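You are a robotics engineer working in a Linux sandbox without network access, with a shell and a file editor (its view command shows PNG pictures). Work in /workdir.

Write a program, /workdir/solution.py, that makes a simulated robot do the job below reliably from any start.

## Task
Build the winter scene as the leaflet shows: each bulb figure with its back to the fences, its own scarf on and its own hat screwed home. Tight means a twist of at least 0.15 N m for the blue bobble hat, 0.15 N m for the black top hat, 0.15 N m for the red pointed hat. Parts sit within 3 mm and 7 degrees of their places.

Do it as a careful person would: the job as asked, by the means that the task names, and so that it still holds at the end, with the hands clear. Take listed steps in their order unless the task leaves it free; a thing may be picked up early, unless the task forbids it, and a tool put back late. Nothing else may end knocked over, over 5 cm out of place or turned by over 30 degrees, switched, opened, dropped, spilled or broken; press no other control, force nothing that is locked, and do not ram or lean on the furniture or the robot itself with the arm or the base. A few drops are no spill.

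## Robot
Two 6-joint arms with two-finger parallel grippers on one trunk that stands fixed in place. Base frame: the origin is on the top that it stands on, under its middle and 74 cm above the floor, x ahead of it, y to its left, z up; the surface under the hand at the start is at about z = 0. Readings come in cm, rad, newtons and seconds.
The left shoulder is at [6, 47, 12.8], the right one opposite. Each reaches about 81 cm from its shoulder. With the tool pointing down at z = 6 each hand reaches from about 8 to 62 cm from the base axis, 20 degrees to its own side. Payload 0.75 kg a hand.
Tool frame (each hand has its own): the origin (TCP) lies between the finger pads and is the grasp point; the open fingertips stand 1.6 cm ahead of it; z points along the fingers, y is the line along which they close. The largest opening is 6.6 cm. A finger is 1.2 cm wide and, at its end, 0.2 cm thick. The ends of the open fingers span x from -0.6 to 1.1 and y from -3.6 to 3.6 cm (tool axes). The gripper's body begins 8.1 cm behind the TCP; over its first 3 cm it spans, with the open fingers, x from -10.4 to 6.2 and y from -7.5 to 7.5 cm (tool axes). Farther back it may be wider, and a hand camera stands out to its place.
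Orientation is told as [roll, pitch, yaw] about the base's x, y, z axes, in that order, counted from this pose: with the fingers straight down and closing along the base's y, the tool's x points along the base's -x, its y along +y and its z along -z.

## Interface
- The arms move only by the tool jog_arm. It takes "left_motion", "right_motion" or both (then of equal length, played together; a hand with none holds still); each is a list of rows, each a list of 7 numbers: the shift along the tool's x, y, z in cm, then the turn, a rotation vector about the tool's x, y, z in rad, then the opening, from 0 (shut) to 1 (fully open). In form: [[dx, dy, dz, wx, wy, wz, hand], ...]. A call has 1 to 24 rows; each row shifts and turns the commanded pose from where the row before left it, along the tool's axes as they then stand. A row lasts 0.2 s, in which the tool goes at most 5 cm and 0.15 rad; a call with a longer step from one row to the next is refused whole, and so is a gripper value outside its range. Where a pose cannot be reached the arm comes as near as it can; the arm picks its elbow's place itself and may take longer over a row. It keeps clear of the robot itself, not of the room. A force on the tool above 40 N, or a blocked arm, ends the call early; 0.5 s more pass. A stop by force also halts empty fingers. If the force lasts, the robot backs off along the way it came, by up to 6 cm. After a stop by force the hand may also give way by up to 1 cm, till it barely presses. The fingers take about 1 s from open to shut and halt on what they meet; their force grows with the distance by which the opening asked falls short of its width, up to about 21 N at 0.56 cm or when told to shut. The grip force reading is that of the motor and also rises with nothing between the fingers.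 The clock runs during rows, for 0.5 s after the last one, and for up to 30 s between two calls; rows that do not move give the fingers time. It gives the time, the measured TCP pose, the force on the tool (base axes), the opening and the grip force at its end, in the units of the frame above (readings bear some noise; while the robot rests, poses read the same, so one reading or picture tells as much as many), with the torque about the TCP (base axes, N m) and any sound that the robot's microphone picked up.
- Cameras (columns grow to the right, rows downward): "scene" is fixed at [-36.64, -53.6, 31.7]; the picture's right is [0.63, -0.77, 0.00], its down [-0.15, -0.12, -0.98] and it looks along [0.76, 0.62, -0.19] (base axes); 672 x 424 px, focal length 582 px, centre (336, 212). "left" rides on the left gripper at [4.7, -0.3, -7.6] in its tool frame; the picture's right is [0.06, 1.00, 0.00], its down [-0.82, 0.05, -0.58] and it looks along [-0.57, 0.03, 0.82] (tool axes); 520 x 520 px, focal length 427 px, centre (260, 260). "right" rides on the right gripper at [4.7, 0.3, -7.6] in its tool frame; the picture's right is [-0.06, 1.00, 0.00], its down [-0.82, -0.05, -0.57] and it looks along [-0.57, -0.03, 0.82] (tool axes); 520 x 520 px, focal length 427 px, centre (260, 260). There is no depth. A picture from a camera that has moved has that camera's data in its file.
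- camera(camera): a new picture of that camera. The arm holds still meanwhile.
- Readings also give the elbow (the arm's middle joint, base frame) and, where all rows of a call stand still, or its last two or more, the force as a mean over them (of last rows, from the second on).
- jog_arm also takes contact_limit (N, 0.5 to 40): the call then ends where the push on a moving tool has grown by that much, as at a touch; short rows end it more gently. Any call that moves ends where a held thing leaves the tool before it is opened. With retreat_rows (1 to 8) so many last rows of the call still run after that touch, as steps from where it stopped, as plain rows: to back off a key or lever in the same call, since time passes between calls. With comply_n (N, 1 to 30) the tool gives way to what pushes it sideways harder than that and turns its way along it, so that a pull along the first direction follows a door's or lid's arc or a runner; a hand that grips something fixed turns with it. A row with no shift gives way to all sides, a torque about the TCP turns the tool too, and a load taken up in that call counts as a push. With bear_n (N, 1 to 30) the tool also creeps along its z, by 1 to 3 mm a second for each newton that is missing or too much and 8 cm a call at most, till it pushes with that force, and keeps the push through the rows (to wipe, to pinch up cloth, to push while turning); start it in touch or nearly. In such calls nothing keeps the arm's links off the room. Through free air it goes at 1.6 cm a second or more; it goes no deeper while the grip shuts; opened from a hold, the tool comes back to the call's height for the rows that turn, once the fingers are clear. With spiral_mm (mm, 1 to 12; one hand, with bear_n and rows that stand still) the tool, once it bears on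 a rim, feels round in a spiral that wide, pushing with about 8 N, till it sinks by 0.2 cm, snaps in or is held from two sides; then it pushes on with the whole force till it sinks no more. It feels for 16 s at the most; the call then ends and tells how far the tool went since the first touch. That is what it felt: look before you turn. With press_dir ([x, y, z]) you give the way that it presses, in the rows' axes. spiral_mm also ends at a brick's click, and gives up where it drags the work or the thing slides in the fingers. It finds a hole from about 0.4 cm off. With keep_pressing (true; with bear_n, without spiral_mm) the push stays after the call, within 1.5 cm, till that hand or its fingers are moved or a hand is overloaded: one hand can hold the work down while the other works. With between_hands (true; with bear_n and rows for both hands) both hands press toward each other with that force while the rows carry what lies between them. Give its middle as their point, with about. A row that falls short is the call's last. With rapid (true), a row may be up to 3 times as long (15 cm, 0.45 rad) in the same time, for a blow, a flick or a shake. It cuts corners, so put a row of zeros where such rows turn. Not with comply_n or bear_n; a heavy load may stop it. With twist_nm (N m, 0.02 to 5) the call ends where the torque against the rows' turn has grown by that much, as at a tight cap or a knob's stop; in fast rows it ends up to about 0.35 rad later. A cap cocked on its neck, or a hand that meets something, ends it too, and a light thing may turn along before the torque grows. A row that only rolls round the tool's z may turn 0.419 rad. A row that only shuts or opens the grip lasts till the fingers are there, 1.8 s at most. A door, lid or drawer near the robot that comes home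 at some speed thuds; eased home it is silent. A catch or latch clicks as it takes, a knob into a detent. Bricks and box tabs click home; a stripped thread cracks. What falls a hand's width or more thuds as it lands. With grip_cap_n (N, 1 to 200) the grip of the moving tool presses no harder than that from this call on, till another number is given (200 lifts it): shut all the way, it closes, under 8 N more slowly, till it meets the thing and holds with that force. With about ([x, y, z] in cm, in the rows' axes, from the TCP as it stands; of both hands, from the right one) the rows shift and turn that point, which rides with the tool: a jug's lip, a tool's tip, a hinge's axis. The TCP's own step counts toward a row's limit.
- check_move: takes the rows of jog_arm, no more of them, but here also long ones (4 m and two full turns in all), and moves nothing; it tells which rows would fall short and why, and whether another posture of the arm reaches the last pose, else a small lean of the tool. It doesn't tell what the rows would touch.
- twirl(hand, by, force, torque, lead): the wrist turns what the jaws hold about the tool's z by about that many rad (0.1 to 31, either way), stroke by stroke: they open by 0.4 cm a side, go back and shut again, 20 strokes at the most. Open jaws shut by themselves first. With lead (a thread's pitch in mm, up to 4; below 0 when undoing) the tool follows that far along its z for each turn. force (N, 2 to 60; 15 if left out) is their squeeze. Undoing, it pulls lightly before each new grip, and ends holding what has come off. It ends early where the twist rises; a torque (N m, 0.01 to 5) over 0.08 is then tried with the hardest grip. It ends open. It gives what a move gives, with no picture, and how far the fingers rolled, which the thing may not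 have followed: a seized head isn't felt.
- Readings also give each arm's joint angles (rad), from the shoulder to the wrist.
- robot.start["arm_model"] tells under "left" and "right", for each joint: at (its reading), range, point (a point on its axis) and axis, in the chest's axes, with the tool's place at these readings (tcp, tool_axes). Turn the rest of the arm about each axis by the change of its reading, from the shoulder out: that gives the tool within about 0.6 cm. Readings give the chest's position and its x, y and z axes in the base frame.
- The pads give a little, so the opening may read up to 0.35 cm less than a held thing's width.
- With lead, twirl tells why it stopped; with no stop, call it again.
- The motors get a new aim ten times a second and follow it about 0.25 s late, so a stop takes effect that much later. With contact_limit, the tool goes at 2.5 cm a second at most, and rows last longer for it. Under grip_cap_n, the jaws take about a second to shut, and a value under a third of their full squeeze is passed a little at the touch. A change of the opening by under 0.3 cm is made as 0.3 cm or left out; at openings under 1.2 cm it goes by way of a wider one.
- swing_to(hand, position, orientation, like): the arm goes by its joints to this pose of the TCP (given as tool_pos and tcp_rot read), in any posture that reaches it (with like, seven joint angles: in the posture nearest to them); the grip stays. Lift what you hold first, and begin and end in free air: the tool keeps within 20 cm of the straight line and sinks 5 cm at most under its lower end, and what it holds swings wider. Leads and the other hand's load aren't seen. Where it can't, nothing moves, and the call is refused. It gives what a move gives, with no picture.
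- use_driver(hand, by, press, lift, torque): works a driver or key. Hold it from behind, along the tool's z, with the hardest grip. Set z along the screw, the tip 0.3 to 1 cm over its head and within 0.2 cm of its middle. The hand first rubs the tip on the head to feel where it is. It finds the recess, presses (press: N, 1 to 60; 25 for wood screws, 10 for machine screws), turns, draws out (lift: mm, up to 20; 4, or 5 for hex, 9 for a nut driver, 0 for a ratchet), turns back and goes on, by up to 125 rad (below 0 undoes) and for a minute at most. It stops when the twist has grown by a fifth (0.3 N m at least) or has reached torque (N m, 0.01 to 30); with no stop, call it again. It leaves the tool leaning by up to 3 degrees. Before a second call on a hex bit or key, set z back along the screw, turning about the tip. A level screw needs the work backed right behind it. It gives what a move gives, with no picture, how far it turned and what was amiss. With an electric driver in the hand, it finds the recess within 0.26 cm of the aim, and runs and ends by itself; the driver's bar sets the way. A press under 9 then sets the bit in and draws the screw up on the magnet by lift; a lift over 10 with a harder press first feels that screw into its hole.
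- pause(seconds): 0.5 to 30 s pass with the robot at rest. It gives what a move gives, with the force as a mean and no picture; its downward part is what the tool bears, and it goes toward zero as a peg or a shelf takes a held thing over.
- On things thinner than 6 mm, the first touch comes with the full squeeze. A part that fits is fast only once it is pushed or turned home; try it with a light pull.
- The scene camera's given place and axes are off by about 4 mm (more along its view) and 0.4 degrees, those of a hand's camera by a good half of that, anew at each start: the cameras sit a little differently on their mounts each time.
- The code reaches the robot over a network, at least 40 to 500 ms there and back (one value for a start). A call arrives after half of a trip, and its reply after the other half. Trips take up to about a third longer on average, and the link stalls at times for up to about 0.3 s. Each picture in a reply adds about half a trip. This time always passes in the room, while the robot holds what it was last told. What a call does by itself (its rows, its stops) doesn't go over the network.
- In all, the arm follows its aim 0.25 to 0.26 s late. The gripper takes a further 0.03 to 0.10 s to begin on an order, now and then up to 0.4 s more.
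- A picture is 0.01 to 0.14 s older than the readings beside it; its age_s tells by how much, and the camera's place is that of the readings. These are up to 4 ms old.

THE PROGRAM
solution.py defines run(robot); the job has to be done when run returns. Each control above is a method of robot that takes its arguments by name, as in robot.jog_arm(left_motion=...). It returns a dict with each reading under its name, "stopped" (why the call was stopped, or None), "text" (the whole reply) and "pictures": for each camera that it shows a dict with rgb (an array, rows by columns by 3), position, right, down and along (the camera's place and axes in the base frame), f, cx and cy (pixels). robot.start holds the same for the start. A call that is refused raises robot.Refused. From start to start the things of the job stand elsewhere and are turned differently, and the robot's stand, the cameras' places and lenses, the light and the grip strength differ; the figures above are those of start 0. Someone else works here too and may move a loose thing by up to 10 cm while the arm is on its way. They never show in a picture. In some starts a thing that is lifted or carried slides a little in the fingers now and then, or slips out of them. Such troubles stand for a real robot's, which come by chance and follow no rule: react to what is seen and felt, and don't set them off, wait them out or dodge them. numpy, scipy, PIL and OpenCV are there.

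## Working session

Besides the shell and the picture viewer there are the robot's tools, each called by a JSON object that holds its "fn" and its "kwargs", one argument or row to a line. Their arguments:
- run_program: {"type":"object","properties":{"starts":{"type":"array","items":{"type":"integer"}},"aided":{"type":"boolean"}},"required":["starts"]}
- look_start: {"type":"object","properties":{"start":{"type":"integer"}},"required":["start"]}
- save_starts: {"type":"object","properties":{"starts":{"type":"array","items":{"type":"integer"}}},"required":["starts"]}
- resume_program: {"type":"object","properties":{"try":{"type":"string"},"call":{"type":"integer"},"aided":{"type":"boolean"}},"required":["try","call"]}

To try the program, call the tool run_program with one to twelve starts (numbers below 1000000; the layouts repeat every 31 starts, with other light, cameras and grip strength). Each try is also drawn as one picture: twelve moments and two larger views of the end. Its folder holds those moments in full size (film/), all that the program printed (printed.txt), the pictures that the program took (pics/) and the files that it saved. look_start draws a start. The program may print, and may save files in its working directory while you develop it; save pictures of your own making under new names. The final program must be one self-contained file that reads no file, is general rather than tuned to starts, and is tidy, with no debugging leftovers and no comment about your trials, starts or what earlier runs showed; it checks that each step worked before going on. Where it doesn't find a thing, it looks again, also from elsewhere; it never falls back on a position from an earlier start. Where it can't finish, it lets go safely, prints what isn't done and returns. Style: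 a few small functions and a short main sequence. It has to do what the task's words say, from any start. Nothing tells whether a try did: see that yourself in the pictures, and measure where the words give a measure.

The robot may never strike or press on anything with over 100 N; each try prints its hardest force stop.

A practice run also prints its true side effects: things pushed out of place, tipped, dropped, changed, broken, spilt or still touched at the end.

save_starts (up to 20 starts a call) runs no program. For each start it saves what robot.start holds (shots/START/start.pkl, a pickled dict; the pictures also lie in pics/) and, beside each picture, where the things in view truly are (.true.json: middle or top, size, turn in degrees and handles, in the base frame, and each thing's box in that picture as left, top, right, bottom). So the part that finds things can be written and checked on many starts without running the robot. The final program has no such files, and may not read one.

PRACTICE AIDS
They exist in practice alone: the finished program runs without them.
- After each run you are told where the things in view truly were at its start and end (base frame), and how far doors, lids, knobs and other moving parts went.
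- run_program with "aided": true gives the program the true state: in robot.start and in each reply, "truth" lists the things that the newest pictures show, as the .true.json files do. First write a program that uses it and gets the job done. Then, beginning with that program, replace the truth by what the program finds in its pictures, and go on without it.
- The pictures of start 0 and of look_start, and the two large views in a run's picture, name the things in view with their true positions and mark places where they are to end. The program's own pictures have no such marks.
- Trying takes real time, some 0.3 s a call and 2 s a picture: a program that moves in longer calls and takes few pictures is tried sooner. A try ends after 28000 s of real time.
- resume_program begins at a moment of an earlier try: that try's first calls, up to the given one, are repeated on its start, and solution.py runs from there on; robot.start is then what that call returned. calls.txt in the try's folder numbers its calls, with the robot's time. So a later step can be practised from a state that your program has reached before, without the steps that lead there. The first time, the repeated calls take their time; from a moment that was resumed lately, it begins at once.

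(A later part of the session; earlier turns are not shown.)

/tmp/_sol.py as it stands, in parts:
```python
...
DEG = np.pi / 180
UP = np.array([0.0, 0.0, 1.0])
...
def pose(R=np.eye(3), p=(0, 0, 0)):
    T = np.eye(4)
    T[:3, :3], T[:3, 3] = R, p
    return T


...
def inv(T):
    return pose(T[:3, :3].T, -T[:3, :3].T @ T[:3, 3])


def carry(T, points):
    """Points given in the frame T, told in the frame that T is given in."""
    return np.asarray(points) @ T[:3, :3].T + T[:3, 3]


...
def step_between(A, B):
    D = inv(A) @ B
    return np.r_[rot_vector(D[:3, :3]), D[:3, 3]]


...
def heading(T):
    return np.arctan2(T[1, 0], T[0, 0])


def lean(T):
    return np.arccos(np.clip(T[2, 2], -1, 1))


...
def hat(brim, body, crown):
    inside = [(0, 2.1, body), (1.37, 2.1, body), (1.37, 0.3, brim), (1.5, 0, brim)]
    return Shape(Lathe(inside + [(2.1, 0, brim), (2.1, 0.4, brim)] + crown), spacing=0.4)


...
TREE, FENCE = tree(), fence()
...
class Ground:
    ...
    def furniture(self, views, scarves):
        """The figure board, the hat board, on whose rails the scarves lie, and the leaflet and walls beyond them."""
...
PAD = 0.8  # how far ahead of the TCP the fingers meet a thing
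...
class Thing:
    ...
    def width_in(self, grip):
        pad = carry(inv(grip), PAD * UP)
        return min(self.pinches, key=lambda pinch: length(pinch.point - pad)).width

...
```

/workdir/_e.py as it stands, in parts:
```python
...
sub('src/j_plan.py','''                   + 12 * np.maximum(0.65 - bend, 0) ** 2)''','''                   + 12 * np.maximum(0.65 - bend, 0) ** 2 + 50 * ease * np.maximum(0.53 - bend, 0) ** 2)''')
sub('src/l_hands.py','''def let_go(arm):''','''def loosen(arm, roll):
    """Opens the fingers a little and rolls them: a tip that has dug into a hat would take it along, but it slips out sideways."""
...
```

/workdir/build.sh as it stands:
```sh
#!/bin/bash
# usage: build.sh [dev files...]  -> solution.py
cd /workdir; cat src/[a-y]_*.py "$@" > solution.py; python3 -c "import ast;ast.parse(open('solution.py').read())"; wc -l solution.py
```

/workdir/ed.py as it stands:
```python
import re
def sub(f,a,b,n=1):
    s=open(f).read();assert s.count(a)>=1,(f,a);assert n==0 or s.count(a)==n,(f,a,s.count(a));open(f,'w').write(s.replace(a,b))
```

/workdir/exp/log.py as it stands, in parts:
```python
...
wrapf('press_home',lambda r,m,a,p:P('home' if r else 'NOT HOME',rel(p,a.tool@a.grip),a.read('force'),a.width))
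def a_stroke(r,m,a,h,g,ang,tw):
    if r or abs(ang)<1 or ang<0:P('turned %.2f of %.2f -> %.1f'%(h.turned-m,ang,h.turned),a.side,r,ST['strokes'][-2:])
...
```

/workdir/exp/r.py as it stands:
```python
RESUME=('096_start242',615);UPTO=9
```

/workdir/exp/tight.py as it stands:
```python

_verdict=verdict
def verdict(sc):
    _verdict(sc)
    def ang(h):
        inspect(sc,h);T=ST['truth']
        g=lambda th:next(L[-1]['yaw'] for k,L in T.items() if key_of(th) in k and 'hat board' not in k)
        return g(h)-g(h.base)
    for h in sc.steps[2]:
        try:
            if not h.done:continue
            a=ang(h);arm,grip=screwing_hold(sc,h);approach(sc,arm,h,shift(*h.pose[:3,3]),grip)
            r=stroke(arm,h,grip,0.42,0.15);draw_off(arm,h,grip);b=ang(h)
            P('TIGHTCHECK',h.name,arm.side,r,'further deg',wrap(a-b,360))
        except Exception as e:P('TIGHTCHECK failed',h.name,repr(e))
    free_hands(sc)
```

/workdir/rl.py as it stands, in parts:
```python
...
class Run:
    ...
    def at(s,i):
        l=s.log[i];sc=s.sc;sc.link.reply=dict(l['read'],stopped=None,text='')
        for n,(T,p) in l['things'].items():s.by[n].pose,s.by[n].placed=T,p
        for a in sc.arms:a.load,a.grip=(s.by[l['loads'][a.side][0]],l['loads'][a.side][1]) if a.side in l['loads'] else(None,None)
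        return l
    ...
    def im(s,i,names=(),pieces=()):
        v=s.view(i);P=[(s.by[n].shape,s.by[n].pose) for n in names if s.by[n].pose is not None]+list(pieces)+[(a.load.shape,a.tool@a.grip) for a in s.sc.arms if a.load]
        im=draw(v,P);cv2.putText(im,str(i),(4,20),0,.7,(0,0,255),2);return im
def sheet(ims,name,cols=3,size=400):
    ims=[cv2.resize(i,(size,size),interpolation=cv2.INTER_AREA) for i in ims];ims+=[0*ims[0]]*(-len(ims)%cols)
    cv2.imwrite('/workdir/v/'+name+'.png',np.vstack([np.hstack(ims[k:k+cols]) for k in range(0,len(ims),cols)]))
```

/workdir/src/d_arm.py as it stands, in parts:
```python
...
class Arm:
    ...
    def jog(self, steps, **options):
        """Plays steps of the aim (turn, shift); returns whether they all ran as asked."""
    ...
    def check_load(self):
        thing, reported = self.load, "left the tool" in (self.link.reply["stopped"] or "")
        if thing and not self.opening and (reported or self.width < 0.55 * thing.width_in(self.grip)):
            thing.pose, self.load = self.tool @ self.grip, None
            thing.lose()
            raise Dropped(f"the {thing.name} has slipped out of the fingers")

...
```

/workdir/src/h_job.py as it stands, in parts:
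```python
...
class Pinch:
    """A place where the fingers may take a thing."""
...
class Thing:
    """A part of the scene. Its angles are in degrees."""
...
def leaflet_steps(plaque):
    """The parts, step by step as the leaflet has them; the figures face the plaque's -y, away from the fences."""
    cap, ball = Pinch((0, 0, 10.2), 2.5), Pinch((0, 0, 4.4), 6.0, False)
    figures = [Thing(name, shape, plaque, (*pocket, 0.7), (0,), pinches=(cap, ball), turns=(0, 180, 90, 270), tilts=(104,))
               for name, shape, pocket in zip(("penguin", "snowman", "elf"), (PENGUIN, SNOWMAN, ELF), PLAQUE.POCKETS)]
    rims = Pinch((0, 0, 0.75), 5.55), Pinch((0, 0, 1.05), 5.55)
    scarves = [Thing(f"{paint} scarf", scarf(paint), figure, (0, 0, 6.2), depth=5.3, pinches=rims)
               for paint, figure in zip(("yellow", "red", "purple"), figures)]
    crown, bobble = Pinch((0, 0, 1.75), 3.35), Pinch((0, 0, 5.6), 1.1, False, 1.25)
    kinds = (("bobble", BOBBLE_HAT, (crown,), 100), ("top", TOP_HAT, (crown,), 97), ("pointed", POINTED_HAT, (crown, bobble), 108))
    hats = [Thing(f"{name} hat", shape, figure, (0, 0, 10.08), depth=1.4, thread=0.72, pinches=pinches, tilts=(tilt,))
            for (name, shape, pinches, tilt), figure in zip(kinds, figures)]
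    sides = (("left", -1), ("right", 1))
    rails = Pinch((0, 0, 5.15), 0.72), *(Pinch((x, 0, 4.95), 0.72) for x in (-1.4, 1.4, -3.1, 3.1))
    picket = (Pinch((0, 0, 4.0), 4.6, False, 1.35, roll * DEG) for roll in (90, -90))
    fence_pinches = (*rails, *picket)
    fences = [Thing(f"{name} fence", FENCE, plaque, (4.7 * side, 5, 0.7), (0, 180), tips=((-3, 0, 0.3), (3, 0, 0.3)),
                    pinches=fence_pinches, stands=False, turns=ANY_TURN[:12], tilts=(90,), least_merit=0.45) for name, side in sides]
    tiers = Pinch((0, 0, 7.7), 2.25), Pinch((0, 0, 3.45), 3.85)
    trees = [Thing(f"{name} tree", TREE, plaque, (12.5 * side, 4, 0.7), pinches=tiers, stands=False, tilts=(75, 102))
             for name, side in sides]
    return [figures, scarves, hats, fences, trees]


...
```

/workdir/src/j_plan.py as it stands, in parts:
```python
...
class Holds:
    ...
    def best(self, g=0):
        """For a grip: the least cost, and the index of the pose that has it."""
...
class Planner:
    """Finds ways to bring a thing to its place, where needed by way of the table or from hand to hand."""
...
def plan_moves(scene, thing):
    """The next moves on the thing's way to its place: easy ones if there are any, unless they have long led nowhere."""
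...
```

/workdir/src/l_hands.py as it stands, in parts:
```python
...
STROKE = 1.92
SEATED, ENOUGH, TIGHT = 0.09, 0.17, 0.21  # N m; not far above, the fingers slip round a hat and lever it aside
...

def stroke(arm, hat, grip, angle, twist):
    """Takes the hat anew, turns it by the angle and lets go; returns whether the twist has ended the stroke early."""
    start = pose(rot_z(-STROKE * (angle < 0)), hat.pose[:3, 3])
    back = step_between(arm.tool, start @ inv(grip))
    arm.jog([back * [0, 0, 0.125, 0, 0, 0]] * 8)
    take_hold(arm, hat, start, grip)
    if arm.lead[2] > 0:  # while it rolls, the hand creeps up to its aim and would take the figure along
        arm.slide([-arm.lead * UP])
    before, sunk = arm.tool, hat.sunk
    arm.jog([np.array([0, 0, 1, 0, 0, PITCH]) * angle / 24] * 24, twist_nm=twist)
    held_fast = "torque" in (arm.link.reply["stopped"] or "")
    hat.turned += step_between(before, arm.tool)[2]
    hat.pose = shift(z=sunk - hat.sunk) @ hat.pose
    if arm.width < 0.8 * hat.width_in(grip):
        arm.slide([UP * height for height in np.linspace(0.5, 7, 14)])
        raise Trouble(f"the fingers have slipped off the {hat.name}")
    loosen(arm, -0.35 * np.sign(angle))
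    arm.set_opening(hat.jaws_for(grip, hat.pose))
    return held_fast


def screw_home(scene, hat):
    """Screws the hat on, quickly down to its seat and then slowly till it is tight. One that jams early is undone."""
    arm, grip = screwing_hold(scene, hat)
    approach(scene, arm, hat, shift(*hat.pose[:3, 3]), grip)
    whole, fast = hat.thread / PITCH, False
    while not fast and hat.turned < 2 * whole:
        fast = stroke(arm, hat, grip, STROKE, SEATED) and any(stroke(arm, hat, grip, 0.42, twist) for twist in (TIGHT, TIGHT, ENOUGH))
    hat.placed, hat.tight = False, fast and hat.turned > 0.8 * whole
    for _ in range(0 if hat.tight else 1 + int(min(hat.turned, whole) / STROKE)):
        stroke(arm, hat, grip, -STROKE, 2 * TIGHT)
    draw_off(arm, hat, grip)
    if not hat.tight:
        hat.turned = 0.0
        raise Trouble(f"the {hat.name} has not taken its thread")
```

```bash
cd /workdir && python3 - <<'E'
from ed import sub
sub('src/d_arm.py',"self.width < 0.55 * thing.width_in(self.grip))","self.width < 0.55 * thing.width_in(self.grip) - 0.2)")
sub('src/l_hands.py','''def stroke(arm, hat, grip, angle, twist):
    """Takes the hat anew, turns it by the angle and lets go; returns whether the twist has ended the stroke early."""
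''','''def stroke(arm, hat, grip, angle, twist, nip=0.0):
    """Takes the hat anew, turns it by the angle and lets go; returns whether the twist has ended the stroke early.

    In that case the hat is first turned on by the nip, whatever twist this takes.
    """
''')
sub('src/l_hands.py','''    hat.turned += step_between(before, arm.tool)[2]
''','''    if held_fast and nip:
        arm.jog([np.array([0, 0, nip / 6, 0, 0, 0])] * 6)
    hat.turned += step_between(before, arm.tool)[2]
''')
sub('src/l_hands.py','''        fast = stroke(arm, hat, grip, STROKE, SEATED) and any(stroke(arm, hat, grip, 0.42, twist) for twist in (TIGHT, TIGHT, ENOUGH))
''','''        seated = stroke(arm, hat, grip, STROKE, SEATED)
        fast = seated and any(stroke(arm, hat, grip, 0.42, twist, nip=0.12) for twist in (TIGHT, TIGHT, ENOUGH))
''')
E
sed -i 's/^def a_stroke(r,m,a,h,g,ang,tw):/def a_stroke(r,m,a,h,g,ang,tw,**k):/; s/wrapf(.stroke.,a_stroke,lambda a,h,\*x:h.turned)/wrapf("stroke",a_stroke,lambda a,h,*x,**k:h.turned)/' exp/log.py; grep -n "a_stroke" exp/log.py
cat dev.py | head -50
cat > _n1.py <<'E'
from rl import *
R=Run('096_start236');print(len(R.log));l=R.at(243);sc=R.sc;th=R.by['right tree'];print(th.pose.round(2),th.middle)
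print([ (T[:3,3].round(1),round(heading(T)/DEG)) for _,T in sc.furniture])
print(carry(inv(sc.furniture[0][1]),[th.pose[:3,3],th.middle,carry(th.pose,9.8*UP)]))
sheet([R.im(i,['right tree']) for i in (239,240,247,248)],'a',2,480)
for ease,limit in ((1,5),(.2,7.5)):
    p=Planner(sc,th,ease)
    for t,u in zip(p.takes,p.puts):
        print(ease,t.arm.side)
        for g,G in enumerate(p.grips):
            if t.strains[:,g].min()<np.inf or u.strains[:,g].min()<np.inf:print('  ',carry(inv(G),PAD*UP).round(1),round(180-lean(G)/DEG),'%.1f'%p.costs[g],'take %.1f %.1f'%(t.strains[:,g].min(),t.best(g)[0]),'put %.1f %.1f'%(u.strains[:,g].min(),u.best(g)[0]))
E
python3 _n1.py
```

```text
109:def a_stroke(r,m,a,h,g,ang,tw,**k):
111:wrapf("stroke",a_stroke,lambda a,h,*x,**k:h.turned);ST['strokes']=[]
import glob,pickle,sys,time,json,os
import numpy as np
src=''.join(open(f).read() for f in sorted(glob.glob('/workdir/src/[a-y]_*.py')))
open('/tmp/_sol.py','w').write(src)
exec(compile(src,'/tmp/_sol.py','exec'))
from mont import mont
np.set_printoptions(precision=2,suppress=True,linewidth=170)
class Fake:
    def __init__(s,start): s.start=start
def arms_for(start):
    r=Fake(start);return {s:Arm(Link(r),s) for s in('left','right')}
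def view_of(A,l):
    a=A[l['side']];a.link.reply=l['read'];p=dict(l['pic'])
    if p['rgb'].ndim<3:p['rgb']=cv2.imdecode(p['rgb'],1)
    v=View(a,p);o=other(A,l);v.tools={a:a.tool,o:o.tool};v.robot=o.pieces()+a.pieces()[3:5]+[(ARM_BASE,shift(6,y)) for y in(47,-47)];return v
def draw(view,pieces,scale=1,im=None,col=(0,255,0),hide=True):
    if im is None: im=cv2.resize(view.rgb[:,:,::-1],None,fx=scale,fy=scale,interpolation=cv2.INTER_CUBIC)
    for shape,T in pieces:
        P,N,_=shape.outline(carry(inv(T),view.eye));W=carry(T,P)
        ok=~hidden(view.eye,W+.12*N@T[:3,:3].T,[(shape,T)]) if hide and shape is not PLAQUE else np.ones(len(W),bool)
        ok&=(W-view.eye)@view.pose[:3,2]>.5
        for u in ((view.pixels(W[ok])+.5)*scale).astype(int):
            if 0<=u[0]<im.shape[1] and 0<=u[1]<im.shape[0]: im[u[1]:u[1]+1+(scale>1),u[0]:u[0]+1+(scale>1)]=col
    return im
def calib_log(A,log,verbose=True):
    S=[];pl=None
    for l in log:
        v=view_of(A,l);t=time.time();f=sight_plaque(v,pl)
        if f is None:
            if verbose:print('miss')
            continue
        S.append((v,inv(v.pose)@f.pose,f.information));t1=time.time()
        pl,each=calibrate(list(A.values()),S,f.pose if pl is None else pl)
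        if verbose:print(l['side'],f.count,round(f.support,2),pl[:2,3],round(heading(pl)/DEG,2),each.max().round(1),round(t1-t,1),round(time.time()-t1,1))
    if verbose:
        for a in A.values():print(a.offsets/DEG,a.mount_error[:3]/DEG,a.mount_error[3:])
    return pl
def load(d,cal=False):
    if not d.startswith('runs') and not os.path.exists(d): d=glob.glob(f'runs/{int(d):03d}_*')[0]
    A=arms_for(pickle.load(open(d+'/start.pkl','rb')));c=pickle.load(open(d+'/cal.pkl','rb'))
    for s in A:A[s].assume(c[s] if len(c[s])>2 else np.r_[c[s][0],c[s][1],np.zeros(5)])
    log=pickle.load(open(d+'/log.pkl','rb'))
    for s in A:
        V=[view_of(A,l) for l in log if l['side']==s and l['tag']=='cal']
        A[s].table_colour=c[s+'_col'] if s+'_col' in c else table_colour(V,c['plaque']) if V else np.array([135,143,143.])
    return A,[l for l in log if cal or l['tag']!='cal'],c
def other(A,l):
    o=A['left' if l['side']=='right' else 'right'];o.link.reply=l['other'];return o
def ortho(v,T,ru,rv,ppc=50,gam=.6,step=1):
    us=np.arange(ru[0],ru[1],1/ppc);vs=np.arange(rv[1],rv[0],-1/ppc)
296
[[ 1.   -0.01 -0.07 32.41]
 [-0.07 -0.19 -0.98 47.19]
 [-0.    0.98 -0.19  3.53]
 [ 0.    0.    0.    1.  ]] [32.09 42.4   2.59]
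[(array([37.7, 42. , -0.1]), -90), (array([ 36.4, -17.6,  -0.1]), -90), (array([63., 13.,  0.]), 90), (array([37. , 12.2, -0.1]), 0)]
[[-5.21 -5.26  3.59]
 [-0.41 -5.59  2.64]
 [ 4.38 -5.92  1.7 ]]
1 left
   [-0.   0.   7.7] 110 1.9 take 0.0 inf put 2.2 inf
   [0.  0.  7.7] 100 1.7 take 0.0 inf put 1.8 inf
   [0.  0.  7.7] 90 1.6 take 0.0 inf put 1.5 inf
   [-0.   0.   7.7] 80 1.4 take 0.1 inf put 1.2 2.0
   [-0.   0.   7.7] 70 1.2 take 0.2 inf put 0.9 1.2
   [0.  0.  7.7] 60 1.0 take 0.3 inf put 0.7 0.7
   [-0.   0.   7.7] 50 0.9 take 0.5 inf put 0.5 0.5
   [-0.   0.   7.7] 40 0.7 take 0.7 inf put 0.3 0.3
   [0.  0.  7.7] 30 0.5 take 0.9 inf put 0.2 0.2
   [-0.   0.   7.7] 20 0.3 take 1.2 inf put 0.1 0.1
   [0.  0.  7.7] 10 0.2 take 1.6 inf put 0.1 0.1
   [0.  0.  7.7] 0 0.0 take 2.2 inf put 0.1 0.1
   [-0.   0.   7.7] 10 0.2 take 1.6 inf put 0.1 0.1
   [0.  0.  7.7] 20 0.3 take 1.3 inf put 0.1 0.1
   [-0.   0.   7.7] 30 0.5 take 0.9 inf put 0.2 0.2
   [0.  0.  7.7] 40 0.7 take 0.7 inf put 0.3 0.3
   [0.  0.  7.7] 50 0.9 take 0.5 inf put 0.5 0.5
   [-0.   0.   7.7] 60 1.0 take 0.3 inf put 0.7 0.8
   [0.  0.  7.7] 70 1.2 take 0.2 inf put 0.9 1.5
   [0.  0.  7.7] 80 1.4 take 0.1 inf put 1.2 inf
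   [0.  0.  7.7] 90 1.6 take 0.0 inf put 1.5 inf
   [0.  0.  7.7] 100 1.7 take 0.0 inf put 1.8 inf
   [0.  0.  7.7] 110 1.9 take 0.0 inf put 2.2 inf
   [0.  0.  3.4] 140 2.7 take 0.3 inf put inf inf
   [-0.   0.   3.5] 130 2.6 take 0.2 inf put inf inf
   [0.  0.  3.4] 120 2.4 take 0.1 inf put 3.0 inf
   [0.  0.  3.4] 110 2.2 take 0.0 inf put 2.4 inf
   [0.  0.  3.4] 100 2.0 take 0.0 inf put 1.9 inf
   [0.  0.  3.4] 90 1.9 take 0.0 inf put 1.5 inf
   [0.  0.  3.4] 80 1.7 take 0.1 inf put 1.2 inf
   [-0.   0.   3.4] 70 1.5 take 0.2 inf put 0.9 inf
   [-0.   0.   3.4] 60 1.3 take 0.3 inf put 0.7 inf
   [0.  0.  3.4] 50 1.2 take 0.5 inf put 0.5 inf
   [0.  0.  3.4] 40 1.0 take 0.7 inf put 0.3 1.5
   [0.  0.  3.4] 30 0.8 take 0.9 inf put 0.2 0.9
   [0.  0.  3.5] 20 0.6 take 1.2 inf put 0.1 1.1
   [0.  0.  3.4] 10 0.5 take 1.6 inf put 0.1 0.5
   [0.  0.  3.4] 0 0.3 take 2.2 inf put 0.1 1.0
   [-0.   0.   3.4] 10 0.5 take 1.7 inf put 0.1 0.2
   [-0.   0.   3.5] 20 0.6 take 1.3 inf put 0.1 1.3
   [-0.   0.   3.4] 30 0.8 take 0.9 inf put 0.2 1.8
   [0.  0.  3.4] 40 1.0 take 0.7 inf put 0.3 1.7
   [-0.   0.   3.4] 50 1.2 take 0.5 inf put 0.5 inf
   [0.  0.  3.4] 60 1.3 take 0.3 inf put 0.7 inf
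   [0.  0.  3.4] 70 1.5 take 0.2 inf put 0.9 inf
   [-0.   0.   3.4] 80 1.7 take 0.1 inf put 1.2 inf
   [0.  0.  3.4] 90 1.9 take 0.0 inf put 1.5 inf
   [-0.   0.   3.4] 100 2.0 take 0.0 inf put 1.8 inf
   [-0.   0.   3.4] 110 2.2 take 0.0 inf put 2.3 inf
   [-0.   0.   3.4] 120 2.4 take 0.1 inf put 2.9 inf
   [0.  0.  3.5] 130 2.6 take 0.2 inf put 3.5 inf
   [0.  0.  3.4] 140 2.7 take 0.3 inf put inf inf
1 right
   [-0.   0.   7.7] 110 1.9 take inf inf put 2.2 inf
   [0.  0.  7.7] 100 1.7 take inf inf put 1.8 inf
   [0.  0.  7.7] 90 1.6 take inf inf put 1.5 2.1
   [-0.   0.   7.7] 80 1.4 take inf inf put 1.2 1.2
   [-0.   0.   7.7] 70 1.2 take inf inf put 0.9 0.9
   [0.  0.  7.7] 60 1.0 take inf inf put 0.7 0.7
   [-0.   0.   7.7] 50 0.9 take inf inf put 0.5 0.5
   [-0.   0.   7.7] 40 0.7 take inf inf put 0.3 0.3
   [0.  0.  7.7] 30 0.5 take inf inf put 0.2 0.2
   [-0.   0.   7.7] 20 0.3 take inf inf put 0.1 0.1
   [0.  0.  7.7] 10 0.2 take inf inf put 0.1 0.1
   [0.  0.  7.7] 0 0.0 take inf inf put 0.1 0.2
   [-0.   0.   7.7] 10 0.2 take inf inf put 0.1 0.1
   [0.  0.  7.7] 20 0.3 take inf inf put 0.1 0.1
   [-0.   0.   7.7] 30 0.5 take inf inf put 0.2 0.2
   [0.  0.  7.7] 40 0.7 take inf inf put 0.3 0.3
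   [0.  0.  7.7] 50 0.9 take inf inf put 0.5 0.5
   [-0.   0.   7.7] 60 1.0 take inf inf put 0.7 0.7
   [0.  0.  7.7] 70 1.2 take inf inf put 0.9 1.6
   [0.  0.  7.7] 80 1.4 take inf inf put 1.2 inf
   [0.  0.  7.7] 90 1.6 take inf inf put 1.5 inf
   [0.  0.  7.7] 100 1.7 take inf inf put 1.8 inf
   [0.  0.  7.7] 110 1.9 take inf inf put 2.2 inf
   [0.  0.  3.4] 120 2.4 take inf inf put 3.0 inf
   [0.  0.  3.4] 110 2.2 take inf inf put 2.4 inf
   [0.  0.  3.4] 100 2.0 take inf inf put 1.9 inf
   [0.  0.  3.4] 90 1.9 take inf inf put 1.5 inf
   [0.  0.  3.4] 80 1.7 take inf inf put 1.2 inf
   [-0.   0.   3.4] 70 1.5 take inf inf put 0.9 inf
   [-0.   0.   3.4] 60 1.3 take inf inf put 0.7 1.0
   [0.  0.  3.4] 50 1.2 take inf inf put 0.5 0.5
   [0.  0.  3.4] 40 1.0 take inf inf put 0.3 0.3
   [0.  0.  3.4] 30 0.8 take inf inf put 0.2 0.2
   [0.  0.  3.5] 20 0.6 take inf inf put 0.1 0.1
   [0.  0.  3.4] 10 0.5 take inf inf put 0.1 0.4
   [0.  0.  3.4] 0 0.3 take inf inf put 0.1 1.1
   [-0.   0.   3.4] 10 0.5 take inf inf put 0.1 0.2
   [-0.   0.   3.5] 20 0.6 take inf inf put 0.1 0.1
   [-0.   0.   3.4] 30 0.8 take inf inf put 0.2 0.2
   [0.  0.  3.4] 40 1.0 take inf inf put 0.3 0.3
   [-0.   0.   3.4] 50 1.2 take inf inf put 0.5 0.8
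   [0.  0.  3.4] 60 1.3 take inf inf put 0.7 inf
   [0.  0.  3.4] 70 1.5 take inf inf put 0.9 inf
   [-0.   0.   3.4] 80 1.7 take inf inf put 1.2 inf
   [0.  0.  3.4] 90 1.9 take inf inf put 1.5 inf
   [-0.   0.   3.4] 100 2.0 take inf inf put 1.8 inf
   [-0.   0.   3.4] 110 2.2 take inf inf put 2.3 inf
   [-0.   0.   3.4] 120 2.4 take inf inf put 2.9 inf
   [0.  0.  3.5] 130 2.6 take inf inf put 3.5 inf
0.2 left
   [-0.   0.   7.7] 110 1.9 take 0.0 inf put 2.2 inf
   [0.  0.  7.7] 100 1.7 take 0.0 inf put 1.8 inf
   [0.  0.  7.7] 90 1.6 take 0.0 inf put 1.5 3.3
   [-0.   0.   7.7] 80 1.4 take 0.1 inf put 1.2 2.0
   [-0.   0.   7.7] 70 1.2 take 0.2 inf put 0.9 1.2
   [0.  0.  7.7] 60 1.0 take 0.3 inf put 0.7 0.7
   [-0.   0.   7.7] 50 0.9 take 0.5 inf put 0.5 0.5
   [-0.   0.   7.7] 40 0.7 take 0.7 inf put 0.3 0.3
   [0.  0.  7.7] 30 0.5 take 0.9 inf put 0.2 0.2
   [-0.   0.   7.7] 20 0.3 take 1.2 inf put 0.1 0.1
   [0.  0.  7.7] 10 0.2 take 1.6 inf put 0.1 0.1
   [0.  0.  7.7] 0 0.0 take 2.2 inf put 0.1 0.1
   [-0.   0.   7.7] 10 0.2 take 1.6 inf put 0.1 0.1
   [0.  0.  7.7] 20 0.3 take 1.3 inf put 0.1 0.1
   [-0.   0.   7.7] 30 0.5 take 0.9 inf put 0.2 0.2
   [0.  0.  7.7] 40 0.7 take 0.7 inf put 0.3 0.3
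   [0.  0.  7.7] 50 0.9 take 0.5 inf put 0.5 0.5
   [-0.   0.   7.7] 60 1.0 take 0.3 inf put 0.7 0.8
   [0.  0.  7.7] 70 1.2 take 0.2 inf put 0.9 1.5
   [0.  0.  7.7] 80 1.4 take 0.1 inf put 1.2 inf
   [0.  0.  7.7] 90 1.6 take 0.0 inf put 1.5 inf
   [0.  0.  7.7] 100 1.7 take 0.0 inf put 1.8 inf
   [0.  0.  7.7] 110 1.9 take 0.0 inf put 2.2 inf
   [0.  0.  3.4] 140 2.7 take 0.3 inf put inf inf
   [-0.   0.   3.5] 130 2.6 take 0.2 inf put 3.6 inf
   [0.  0.  3.4] 120 2.4 take 0.1 inf put 3.0 inf
   [0.  0.  3.4] 110 2.2 take 0.0 inf put 2.4 inf
   [0.  0.  3.4] 100 2.0 take 0.0 inf put 1.9 inf
   [0.  0.  3.4] 90 1.9 take 0.0 inf put 1.5 inf
   [0.  0.  3.4] 80 1.7 take 0.1 inf put 1.2 inf
   [-0.   0.   3.4] 70 1.5 take 0.2 inf put 0.9 inf
   [-0.   0.   3.4] 60 1.3 take 0.3 inf put 0.7 inf
   [0.  0.  3.4] 50 1.2 take 0.5 inf put 0.5 2.8
   [0.  0.  3.4] 40 1.0 take 0.7 inf put 0.3 1.5
   [0.  0.  3.4] 30 0.8 take 0.9 inf put 0.2 0.9
   [0.  0.  3.5] 20 0.6 take 1.2 inf put 0.1 1.1
   [0.  0.  3.4] 10 0.5 take 1.6 inf put 0.1 0.5
   [0.  0.  3.4] 0 0.3 take 2.2 inf put 0.1 1.0
   [-0.   0.   3.4] 10 0.5 take 1.7 inf put 0.1 0.2
   [-0.   0.   3.5] 20 0.6 take 1.3 inf put 0.1 1.3
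   [-0.   0.   3.4] 30 0.8 take 0.9 inf put 0.2 1.7
   [0.  0.  3.4] 40 1.0 take 0.7 inf put 0.3 1.7
   [-0.   0.   3.4] 50 1.2 take 0.5 inf put 0.5 5.1
   [0.  0.  3.4] 60 1.3 take 0.3 inf put 0.7 inf
   [0.  0.  3.4] 70 1.5 take 0.2 inf put 0.9 inf
   [-0.   0.   3.4] 80 1.7 take 0.1 inf put 1.2 inf
   [0.  0.  3.4] 90 1.9 take 0.0 inf put 1.5 inf
   [-0.   0.   3.4] 100 2.0 take 0.0 inf put 1.8 inf
   [-0.   0.   3.4] 110 2.2 take 0.0 inf put 2.3 inf
   [-0.   0.   3.4] 120 2.4 take 0.1 inf put 2.9 inf
   [0.  0.  3.5] 130 2.6 take 0.2 inf put 3.5 inf
   [0.  0.  3.4] 140 2.7 take 0.3 inf put inf inf
0.2 right
   [-0.   0.   7.7] 110 1.9 take inf inf put 2.2 inf
   [0.  0.  7.7] 100 1.7 take inf inf put 1.8 inf
   [0.  0.  7.7] 90 1.6 take inf inf put 1.5 2.1
   [-0.   0.   7.7] 80 1.4 take inf inf put 1.2 1.2
   [-0.   0.   7.7] 70 1.2 take inf inf put 0.9 0.9
   [0.  0.  7.7] 60 1.0 take inf inf put 0.7 0.7
   [-0.   0.   7.7] 50 0.9 take inf inf put 0.5 0.5
   [-0.   0.   7.7] 40 0.7 take inf inf put 0.3 0.3
   [0.  0.  7.7] 30 0.5 take inf inf put 0.2 0.2
   [-0.   0.   7.7] 20 0.3 take inf inf put 0.1 0.1
   [0.  0.  7.7] 10 0.2 take inf inf put 0.1 0.1
   [0.  0.  7.7] 0 0.0 take inf inf put 0.1 0.2
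   [-0.   0.   7.7] 10 0.2 take inf inf put 0.1 0.1
   [0.  0.  7.7] 20 0.3 take inf inf put 0.1 0.1
   [-0.   0.   7.7] 30 0.5 take inf inf put 0.2 0.2
   [0.  0.  7.7] 40 0.7 take inf inf put 0.3 0.3
   [0.  0.  7.7] 50 0.9 take inf inf put 0.5 0.5
   [-0.   0.   7.7] 60 1.0 take inf inf put 0.7 0.7
   [0.  0.  7.7] 70 1.2 take inf inf put 0.9 1.6
   [0.  0.  7.7] 80 1.4 take inf inf put 1.2 inf
   [0.  0.  7.7] 90 1.6 take inf inf put 1.5 inf
   [0.  0.  7.7] 100 1.7 take inf inf put 1.8 inf
   [0.  0.  7.7] 110 1.9 take inf inf put 2.2 inf
   [-0.   0.   3.5] 130 2.6 take inf inf put 3.6 inf
   [0.  0.  3.4] 120 2.4 take inf inf put 3.0 inf
   [0.  0.  3.4] 110 2.2 take inf inf put 2.4 inf
   [0.  0.  3.4] 100 2.0 take inf inf put 1.9 inf
   [0.  0.  3.4] 90 1.9 take inf inf put 1.5 inf
   [0.  0.  3.4] 80 1.7 take inf inf put 1.2 inf
   [-0.   0.   3.4] 70 1.5 take inf inf put 0.9 2.4
   [-0.   0.   3.4] 60 1.3 take inf inf put 0.7 1.0
   [0.  0.  3.4] 50 1.2 take inf inf put 0.5 0.5
   [0.  0.  3.4] 40 1.0 take inf inf put 0.3 0.3
   [0.  0.  3.4] 30 0.8 take inf inf put 0.2 0.2
   [0.  0.  3.5] 20 0.6 take inf inf put 0.1 0.1
   [0.  0.  3.4] 10 0.5 take inf inf put 0.1 0.4
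   [0.  0.  3.4] 0 0.3 take inf inf put 0.1 1.1
   [-0.   0.   3.4] 10 0.5 take inf inf put 0.1 0.2
   [-0.   0.   3.5] 20 0.6 take inf inf put 0.1 0.1
   [-0.   0.   3.4] 30 0.8 take inf inf put 0.2 0.2
   [0.  0.  3.4] 40 1.0 take inf inf put 0.3 0.3
   [-0.   0.   3.4] 50 1.2 take inf inf put 0.5 0.8
   [0.  0.  3.4] 60 1.3 take inf inf put 0.7 inf
   [0.  0.  3.4] 70 1.5 take inf inf put 0.9 inf
   [-0.   0.   3.4] 80 1.7 take inf inf put 1.2 inf
   [0.  0.  3.4] 90 1.9 take inf inf put 1.5 inf
   [-0.   0.   3.4] 100 2.0 take inf inf put 1.8 inf
   [-0.   0.   3.4] 110 2.2 take inf inf put 2.3 inf
   [-0.   0.   3.4] 120 2.4 take inf inf put 2.9 inf
   [0.  0.  3.5] 130 2.6 take inf inf put 3.5 inf
```

View /workdir/v/a.png

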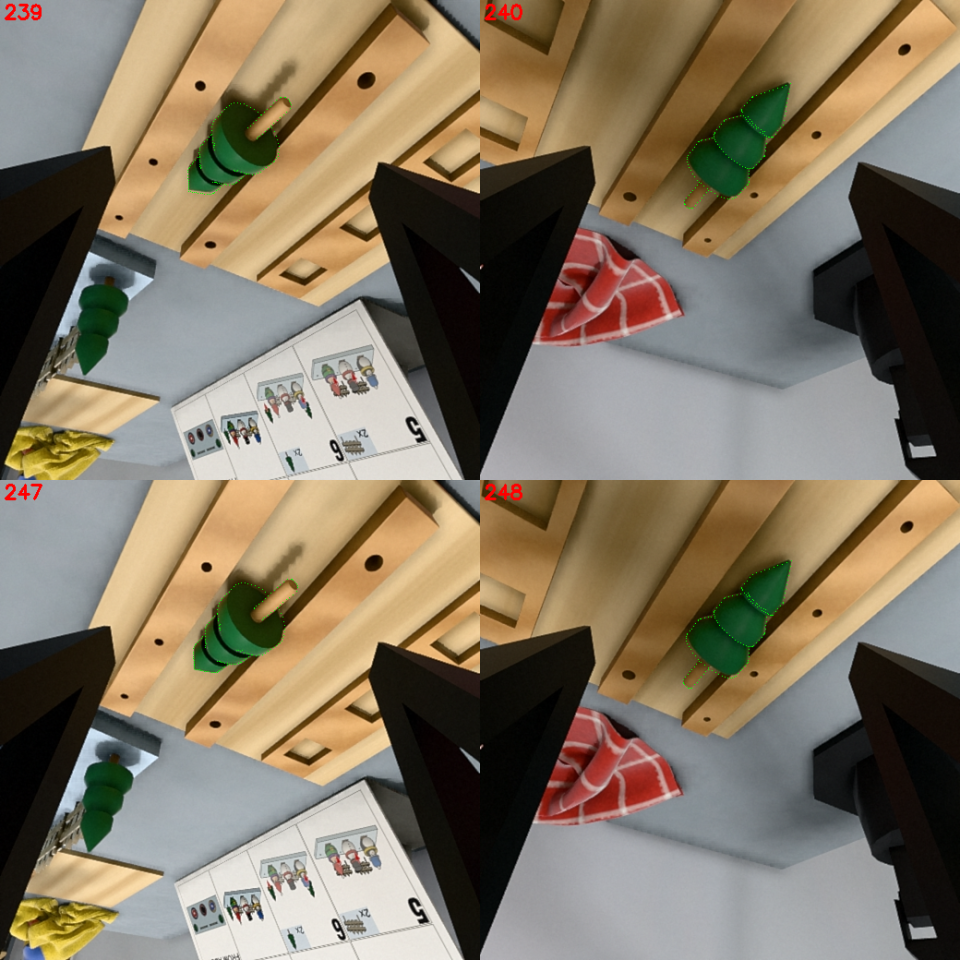

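```bash
cd /workdir && python3 - <<'E'
from ed import sub
sub('src/h_job.py','''    tiers = Pinch((0, 0, 7.7), 2.25), Pinch((0, 0, 3.45), 3.85)
    trees = [Thing(f"{name} tree", TREE, plaque, (12.5 * side, 4, 0.7), pinches=tiers, stands=False, tilts=(75, 102))
''','''    tiers, trunk = (Pinch((0, 0, 7.7), 2.25), Pinch((0, 0, 3.45), 3.85)), Pinch((0, 0, 1.4), 0.75, False)
    trees = [Thing(f"{name} tree", TREE, plaque, (12.5 * side, 4, 0.7), pinches=(*tiers, trunk), stands=False, tilts=(75, 102))
''')
E
cat > _n1.py <<'E'
from rl import *
R=Run('096_start236');l=R.at(243);sc=R.sc;th=R.by['right tree'];th.tries=2;th.troubles=1
def show(th):
    t=time.time()
    try:
        for m in plan_moves(sc,th):print(m.arm.side,carry(inv(m.grip),PAD*UP).round(1),round(180-lean(m.grip)/DEG),m.start[:3,3],m.end[:3,3],round(lean(m.end)/DEG),m.last)
    except Trouble as e:print(e)
    print('%.1fs'%(time.time()-t))
show(th)
R=Run('096_start240');l=R.at(227);sc=R.sc;th=R.by['left fence'];th.tries=2;th.troubles=1
F=inv(sc.furniture[0][1]);print((F@th.pose).round(2));show(th)
sheet([R.im(i,['left fence']) for i in (222,223,238,239)],'a',2,480)
E
python3 _n1.py
```

```text
left [0.  0.  1.4] 100 [32.41 47.19  3.53] [35.  0. 29.] 36 False
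right [0.  0.  7.7] 0 [35.  0. 29.] [28.31 -0.48  0.72] 0 True
2.8s
[[  0.11  -0.08   0.99 -18.25]
 [ -0.98  -0.16   0.1   -3.48]
 [  0.15  -0.98  -0.09   1.65]
 [  0.     0.     0.     1.  ]]
there is no way to bring the left fence to its place
3.4s
```

View /workdir/v/a.png

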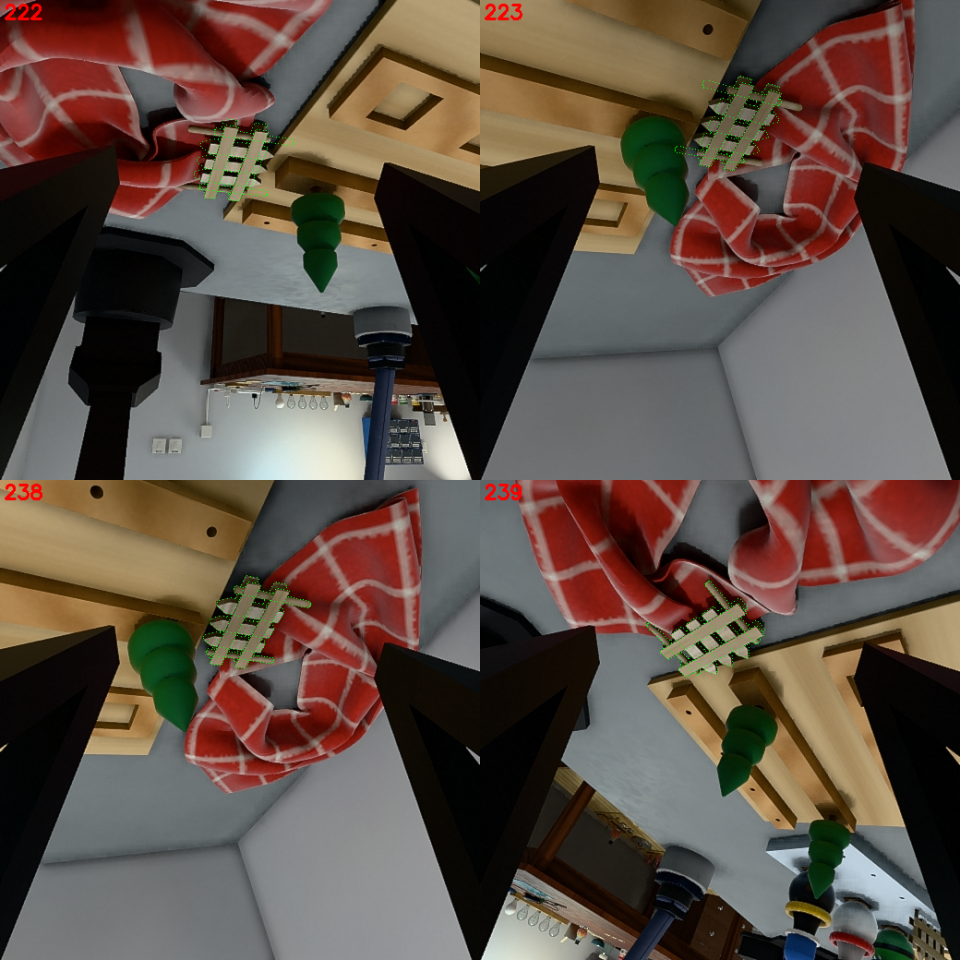

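```bash
cd /workdir && echo "RESUME=('096_start236',1209)" > exp/r.py; ./build.sh src/z_main.py exp/log.py exp/r.py
```

```text
2577 solution.py
```

{"fn": "resume_program", "kwargs": {
  "try": "096_start236",
  "call": 1209,
  "aided": true
}}

```text
start 236: the program ran to its end; ended at 2981 s after 102 calls; force stops 0; side effects: none; picture: runs/098_start236/film.png
truly, at the start (base frame, cm): pale blue plaque middle [25.8, 12.3, 0.9], turned -95.0 degrees; penguin bulb middle [44.5, 42.3, 6.6], turned -89.0 degrees; yellow scarf ring middle [31.0, -25.3, 2.0], turned 90.0 degrees; snowman bulb middle [44.6, 34.8, 6.6], turned 1.0 degrees; red scarf ring middle [31.0, -9.7, 2.0], turned 90.0 degrees; elf bulb middle [44.4, 49.8, 6.6], turned -89.0 degrees; purple scarf ring middle [31.0, -17.5, 2.0], turned 90.0 degrees; wooden fir tree middle [35.4, 50.2, 5.7], turned 91.0 degrees; craft stick fence middle [28.4, 48.1, 4.0], turned -89.0 degrees; wooden fir tree middle [35.6, 34.2, 5.7], turned 91.0 degrees; craft stick fence middle [28.6, 36.1, 4.0], turned -89.0 degrees; blue bobble hat middle [49.4, -22.3, 3.1], turned 19.0 degrees; black top hat middle [45.9, -15.1, 2.5], turned -168.0 degrees; red pointed hat middle [38.6, -16.9, 2.2], turned -171.0 degrees; hat board middle [37.0, -17.5, 0.8], turned -90.0 degrees; winter scene leaflet middle [63.0, 12.5, 13.3], turned -90.0 degrees
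truly, at the end (base frame, cm): pale blue plaque middle [25.8, 12.3, 0.9], turned -95.0 degrees; penguin bulb middle [23.9, 21.6, 6.5], turned -98.0 degrees; yellow scarf ring middle [23.9, 21.6, 7.4], turned 84.0 degrees; snowman bulb middle [23.1, 12.6, 6.5], turned -95.0 degrees; red scarf ring middle [23.1, 12.6, 7.4], turned 10.0 degrees; elf bulb middle [22.2, 3.6, 6.5], turned -97.0 degrees; purple scarf ring middle [22.1, 3.6, 7.4], turned 87.0 degrees; wooden fir tree middle [28.6, -0.4, 5.6], turned 155.0 degrees; craft stick fence middle [30.4, 7.2, 3.9], turned 85.0 degrees; wooden fir tree middle [31.0, 24.4, 5.6], turned 4.0 degrees; craft stick fence middle [31.2, 16.5, 3.9], turned 85.0 degrees; blue bobble hat middle [23.9, 21.6, 12.4], turned -3.0 degrees; black top hat middle [23.1, 12.6, 11.8], turned 8.0 degrees; red pointed hat middle [22.2, 3.6, 13.2], turned -97.0 degrees; yellow t-shirt middle [43.2, -41.9, 3.1], its own corners (two of the hem, then the upper outer ends) [[44.3, -45.1, 0.9], [45.0, -42.5, 0.1], [51.8, -36.1, 0.1], [33.2, -44.6, 0.2]], the middle of its top edge [41.5, -37.5, 0.2], 21% lying open; figure board middle [37.4, 42.2, 1.2], turned -89.0 degrees
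```

```bash
cd /workdir; cut -c1-170 runs/098_start236/out.txt | head -60; ./build.sh src/z_main.py exp/log.py exp/tight.py
```

```text
 2744  == right tree 3 cpu2 real721 mem417 call1210
 2778   find right tree [0, 1, 2, 3, 4, 5, 6, 7] m1.11(l0.44 s0.67 n487) Terr[-0.03 -0.14  0.02] tilt 100/101
 2791   near  [8, 9] m1.12(l0.42 s0.70 n241) Terr[-0.07 -0.08 -0.02] tilt 101/101 
 2799   plan left p100 @[0.  0.  1.4] [35.  0. 29.] right p0 @[0.  0.  7.7] in
 2808   last 11 m0.37(l0.15 s0.62 n54) [ 0.04 -0.03 -0.  ] Terr[-0.03 -0.11 -0.03] tilt 101/101
 2815   grasp left 0.68 [ 0.05  0.   -0.06]
 2817   hand_over
 2840   load [12, 13, 14] s0.59 n205 d[ 0.07 -0.04 -0.04] t0.7 y0.0 Tmm[ 2.   0.2 -0.1] tilt 37/36
 2857   last 15 m0.60(l0.06 s0.78 n104) [-0.18  0.1   0.05] Terr[0.06 0.02 0.  ] tilt 37/36
 2864   grasp right 2.26 [-0.03  0.   -0.02]
 2900   base s0.84 n43 d[0.09 0.09 0.  ] t0.0 y-0.3
 2900   load [17, 18, 19] s0.68 n220 d[-0.17 -0.01  0.28] t1.1 y-0.0 Tmm[-0.3  0.7  0.5] tilt 0/0
 2910   lineup 11s d[-0.03 -0.02 -0.12] t0.4 y-0.3
 2914   sinktrace True tree bend 1.15 0.06,-0.01,-0.04 0.05,-0.02,-0.22 -0.03,-0.03,-0.49
 2921   home d[0.05 0.05 0.11] t0.9 y-0.4 [1.3 2.6 1.7] 2.26
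 2927  == right tree 4 cpu17 real794 mem417 call1294
 2937   near  [20, 21] m1.13(l0.43 s0.70 n198) Terr[ 0.12 -0.02  0.08] tilt 0/0 | d[0.01 0.12 0.06] t0.0 y-0.0
 2937  review
 2958   near bobble hat [23, 24, 25, 26] m1.23(l0.57 s0.66 n215) Terr[-0.06 -0.19 -0.12] tilt 0/0 | d[-0.07  0.11 -0.08] t0.0 y-5.6
 2958   near top hat [23, 24, 25, 26] m0.90(l0.19 s0.72 n217) Terr[-0.   -0.08 -0.06] tilt 0/0 | d[ 0.01 -0.01 -0.06] t0.0 y-0.0
 2958   near pointed hat [23, 24, 25, 26] m1.32(l0.62 s0.70 n284) Terr[ 0.03 -0.06 -0.12] tilt 0/0 | d[-0.03 -0.05 -0.09] t0.0 y-0.0
 2958   near left fence [23, 24, 25, 26] m0.75(l0.10 s0.65 n426) Terr[ 0.01 -0.01  0.17] tilt 0/0 yaw0 | d[-0.02  0.1   0.14] t0.0 y0.6
 2958   near right fence [23, 24, 25, 26] m0.84(l0.23 s0.62 n611) Terr[ 0.02 -0.02  0.1 ] tilt 0/0 yaw0 | d[0.04 0.03 0.08] t0.0 y0.8
 2958   near left tree [23, 24, 25, 26] m1.27(l0.51 s0.76 n330) Terr[-0.04 -0.02 -0.  ] tilt 0/0 | d[-0.03 -0.07 -0.02] t0.0 y1.1
 2958   near right tree [23, 24, 25, 26] m1.32(l0.53 s0.79 n306) Terr[ 0.06 -0.09 -0.03] tilt 0/0 | d[-0.06  0.06 -0.06] t0.0 y0.0
 2981  final penguin [-0.1   0.1   0.06] tilt 0 yaw -3.0
 2981  final snowman [-0.06  0.08  0.06] tilt 0 yaw 0.0
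 2981  final elf [-0.02 -0.03  0.06] tilt 0 yaw -2.0
 2981  final yellow scarf [-0.1  0.1  0. ] tilt 0 yaw -0.0
 2981  final red scarf [-0.06  0.08  0.  ] tilt 1 yaw -0.0
 2981  final purple scarf [-0.01 -0.13  0.  ] tilt 4 yaw 0.0
 2981  final bobble hat [-0.1   0.1   0.07] tilt 0 yaw -0.0
 2981  final top hat [-0.06  0.08  0.03] tilt 0 yaw -0.0
 2981  final pointed hat [-0.02 -0.03  0.05] tilt 0 yaw -0.0
 2981  final left fence [ 0.05  0.01 -0.  ] tilt 0 yaw 0.0
 2981  final right fence [-0.02  0.03 -0.  ] tilt 0 yaw 0.0
 2981  final left tree [-0.01  0.13 -0.  ] tilt 0 yaw -0.0
 2981  final right tree [-0.09 -0.1  -0.  ] tilt 0 yaw 0.0
 2981  VERDICT OK cpu34 real825
2592 solution.py
```

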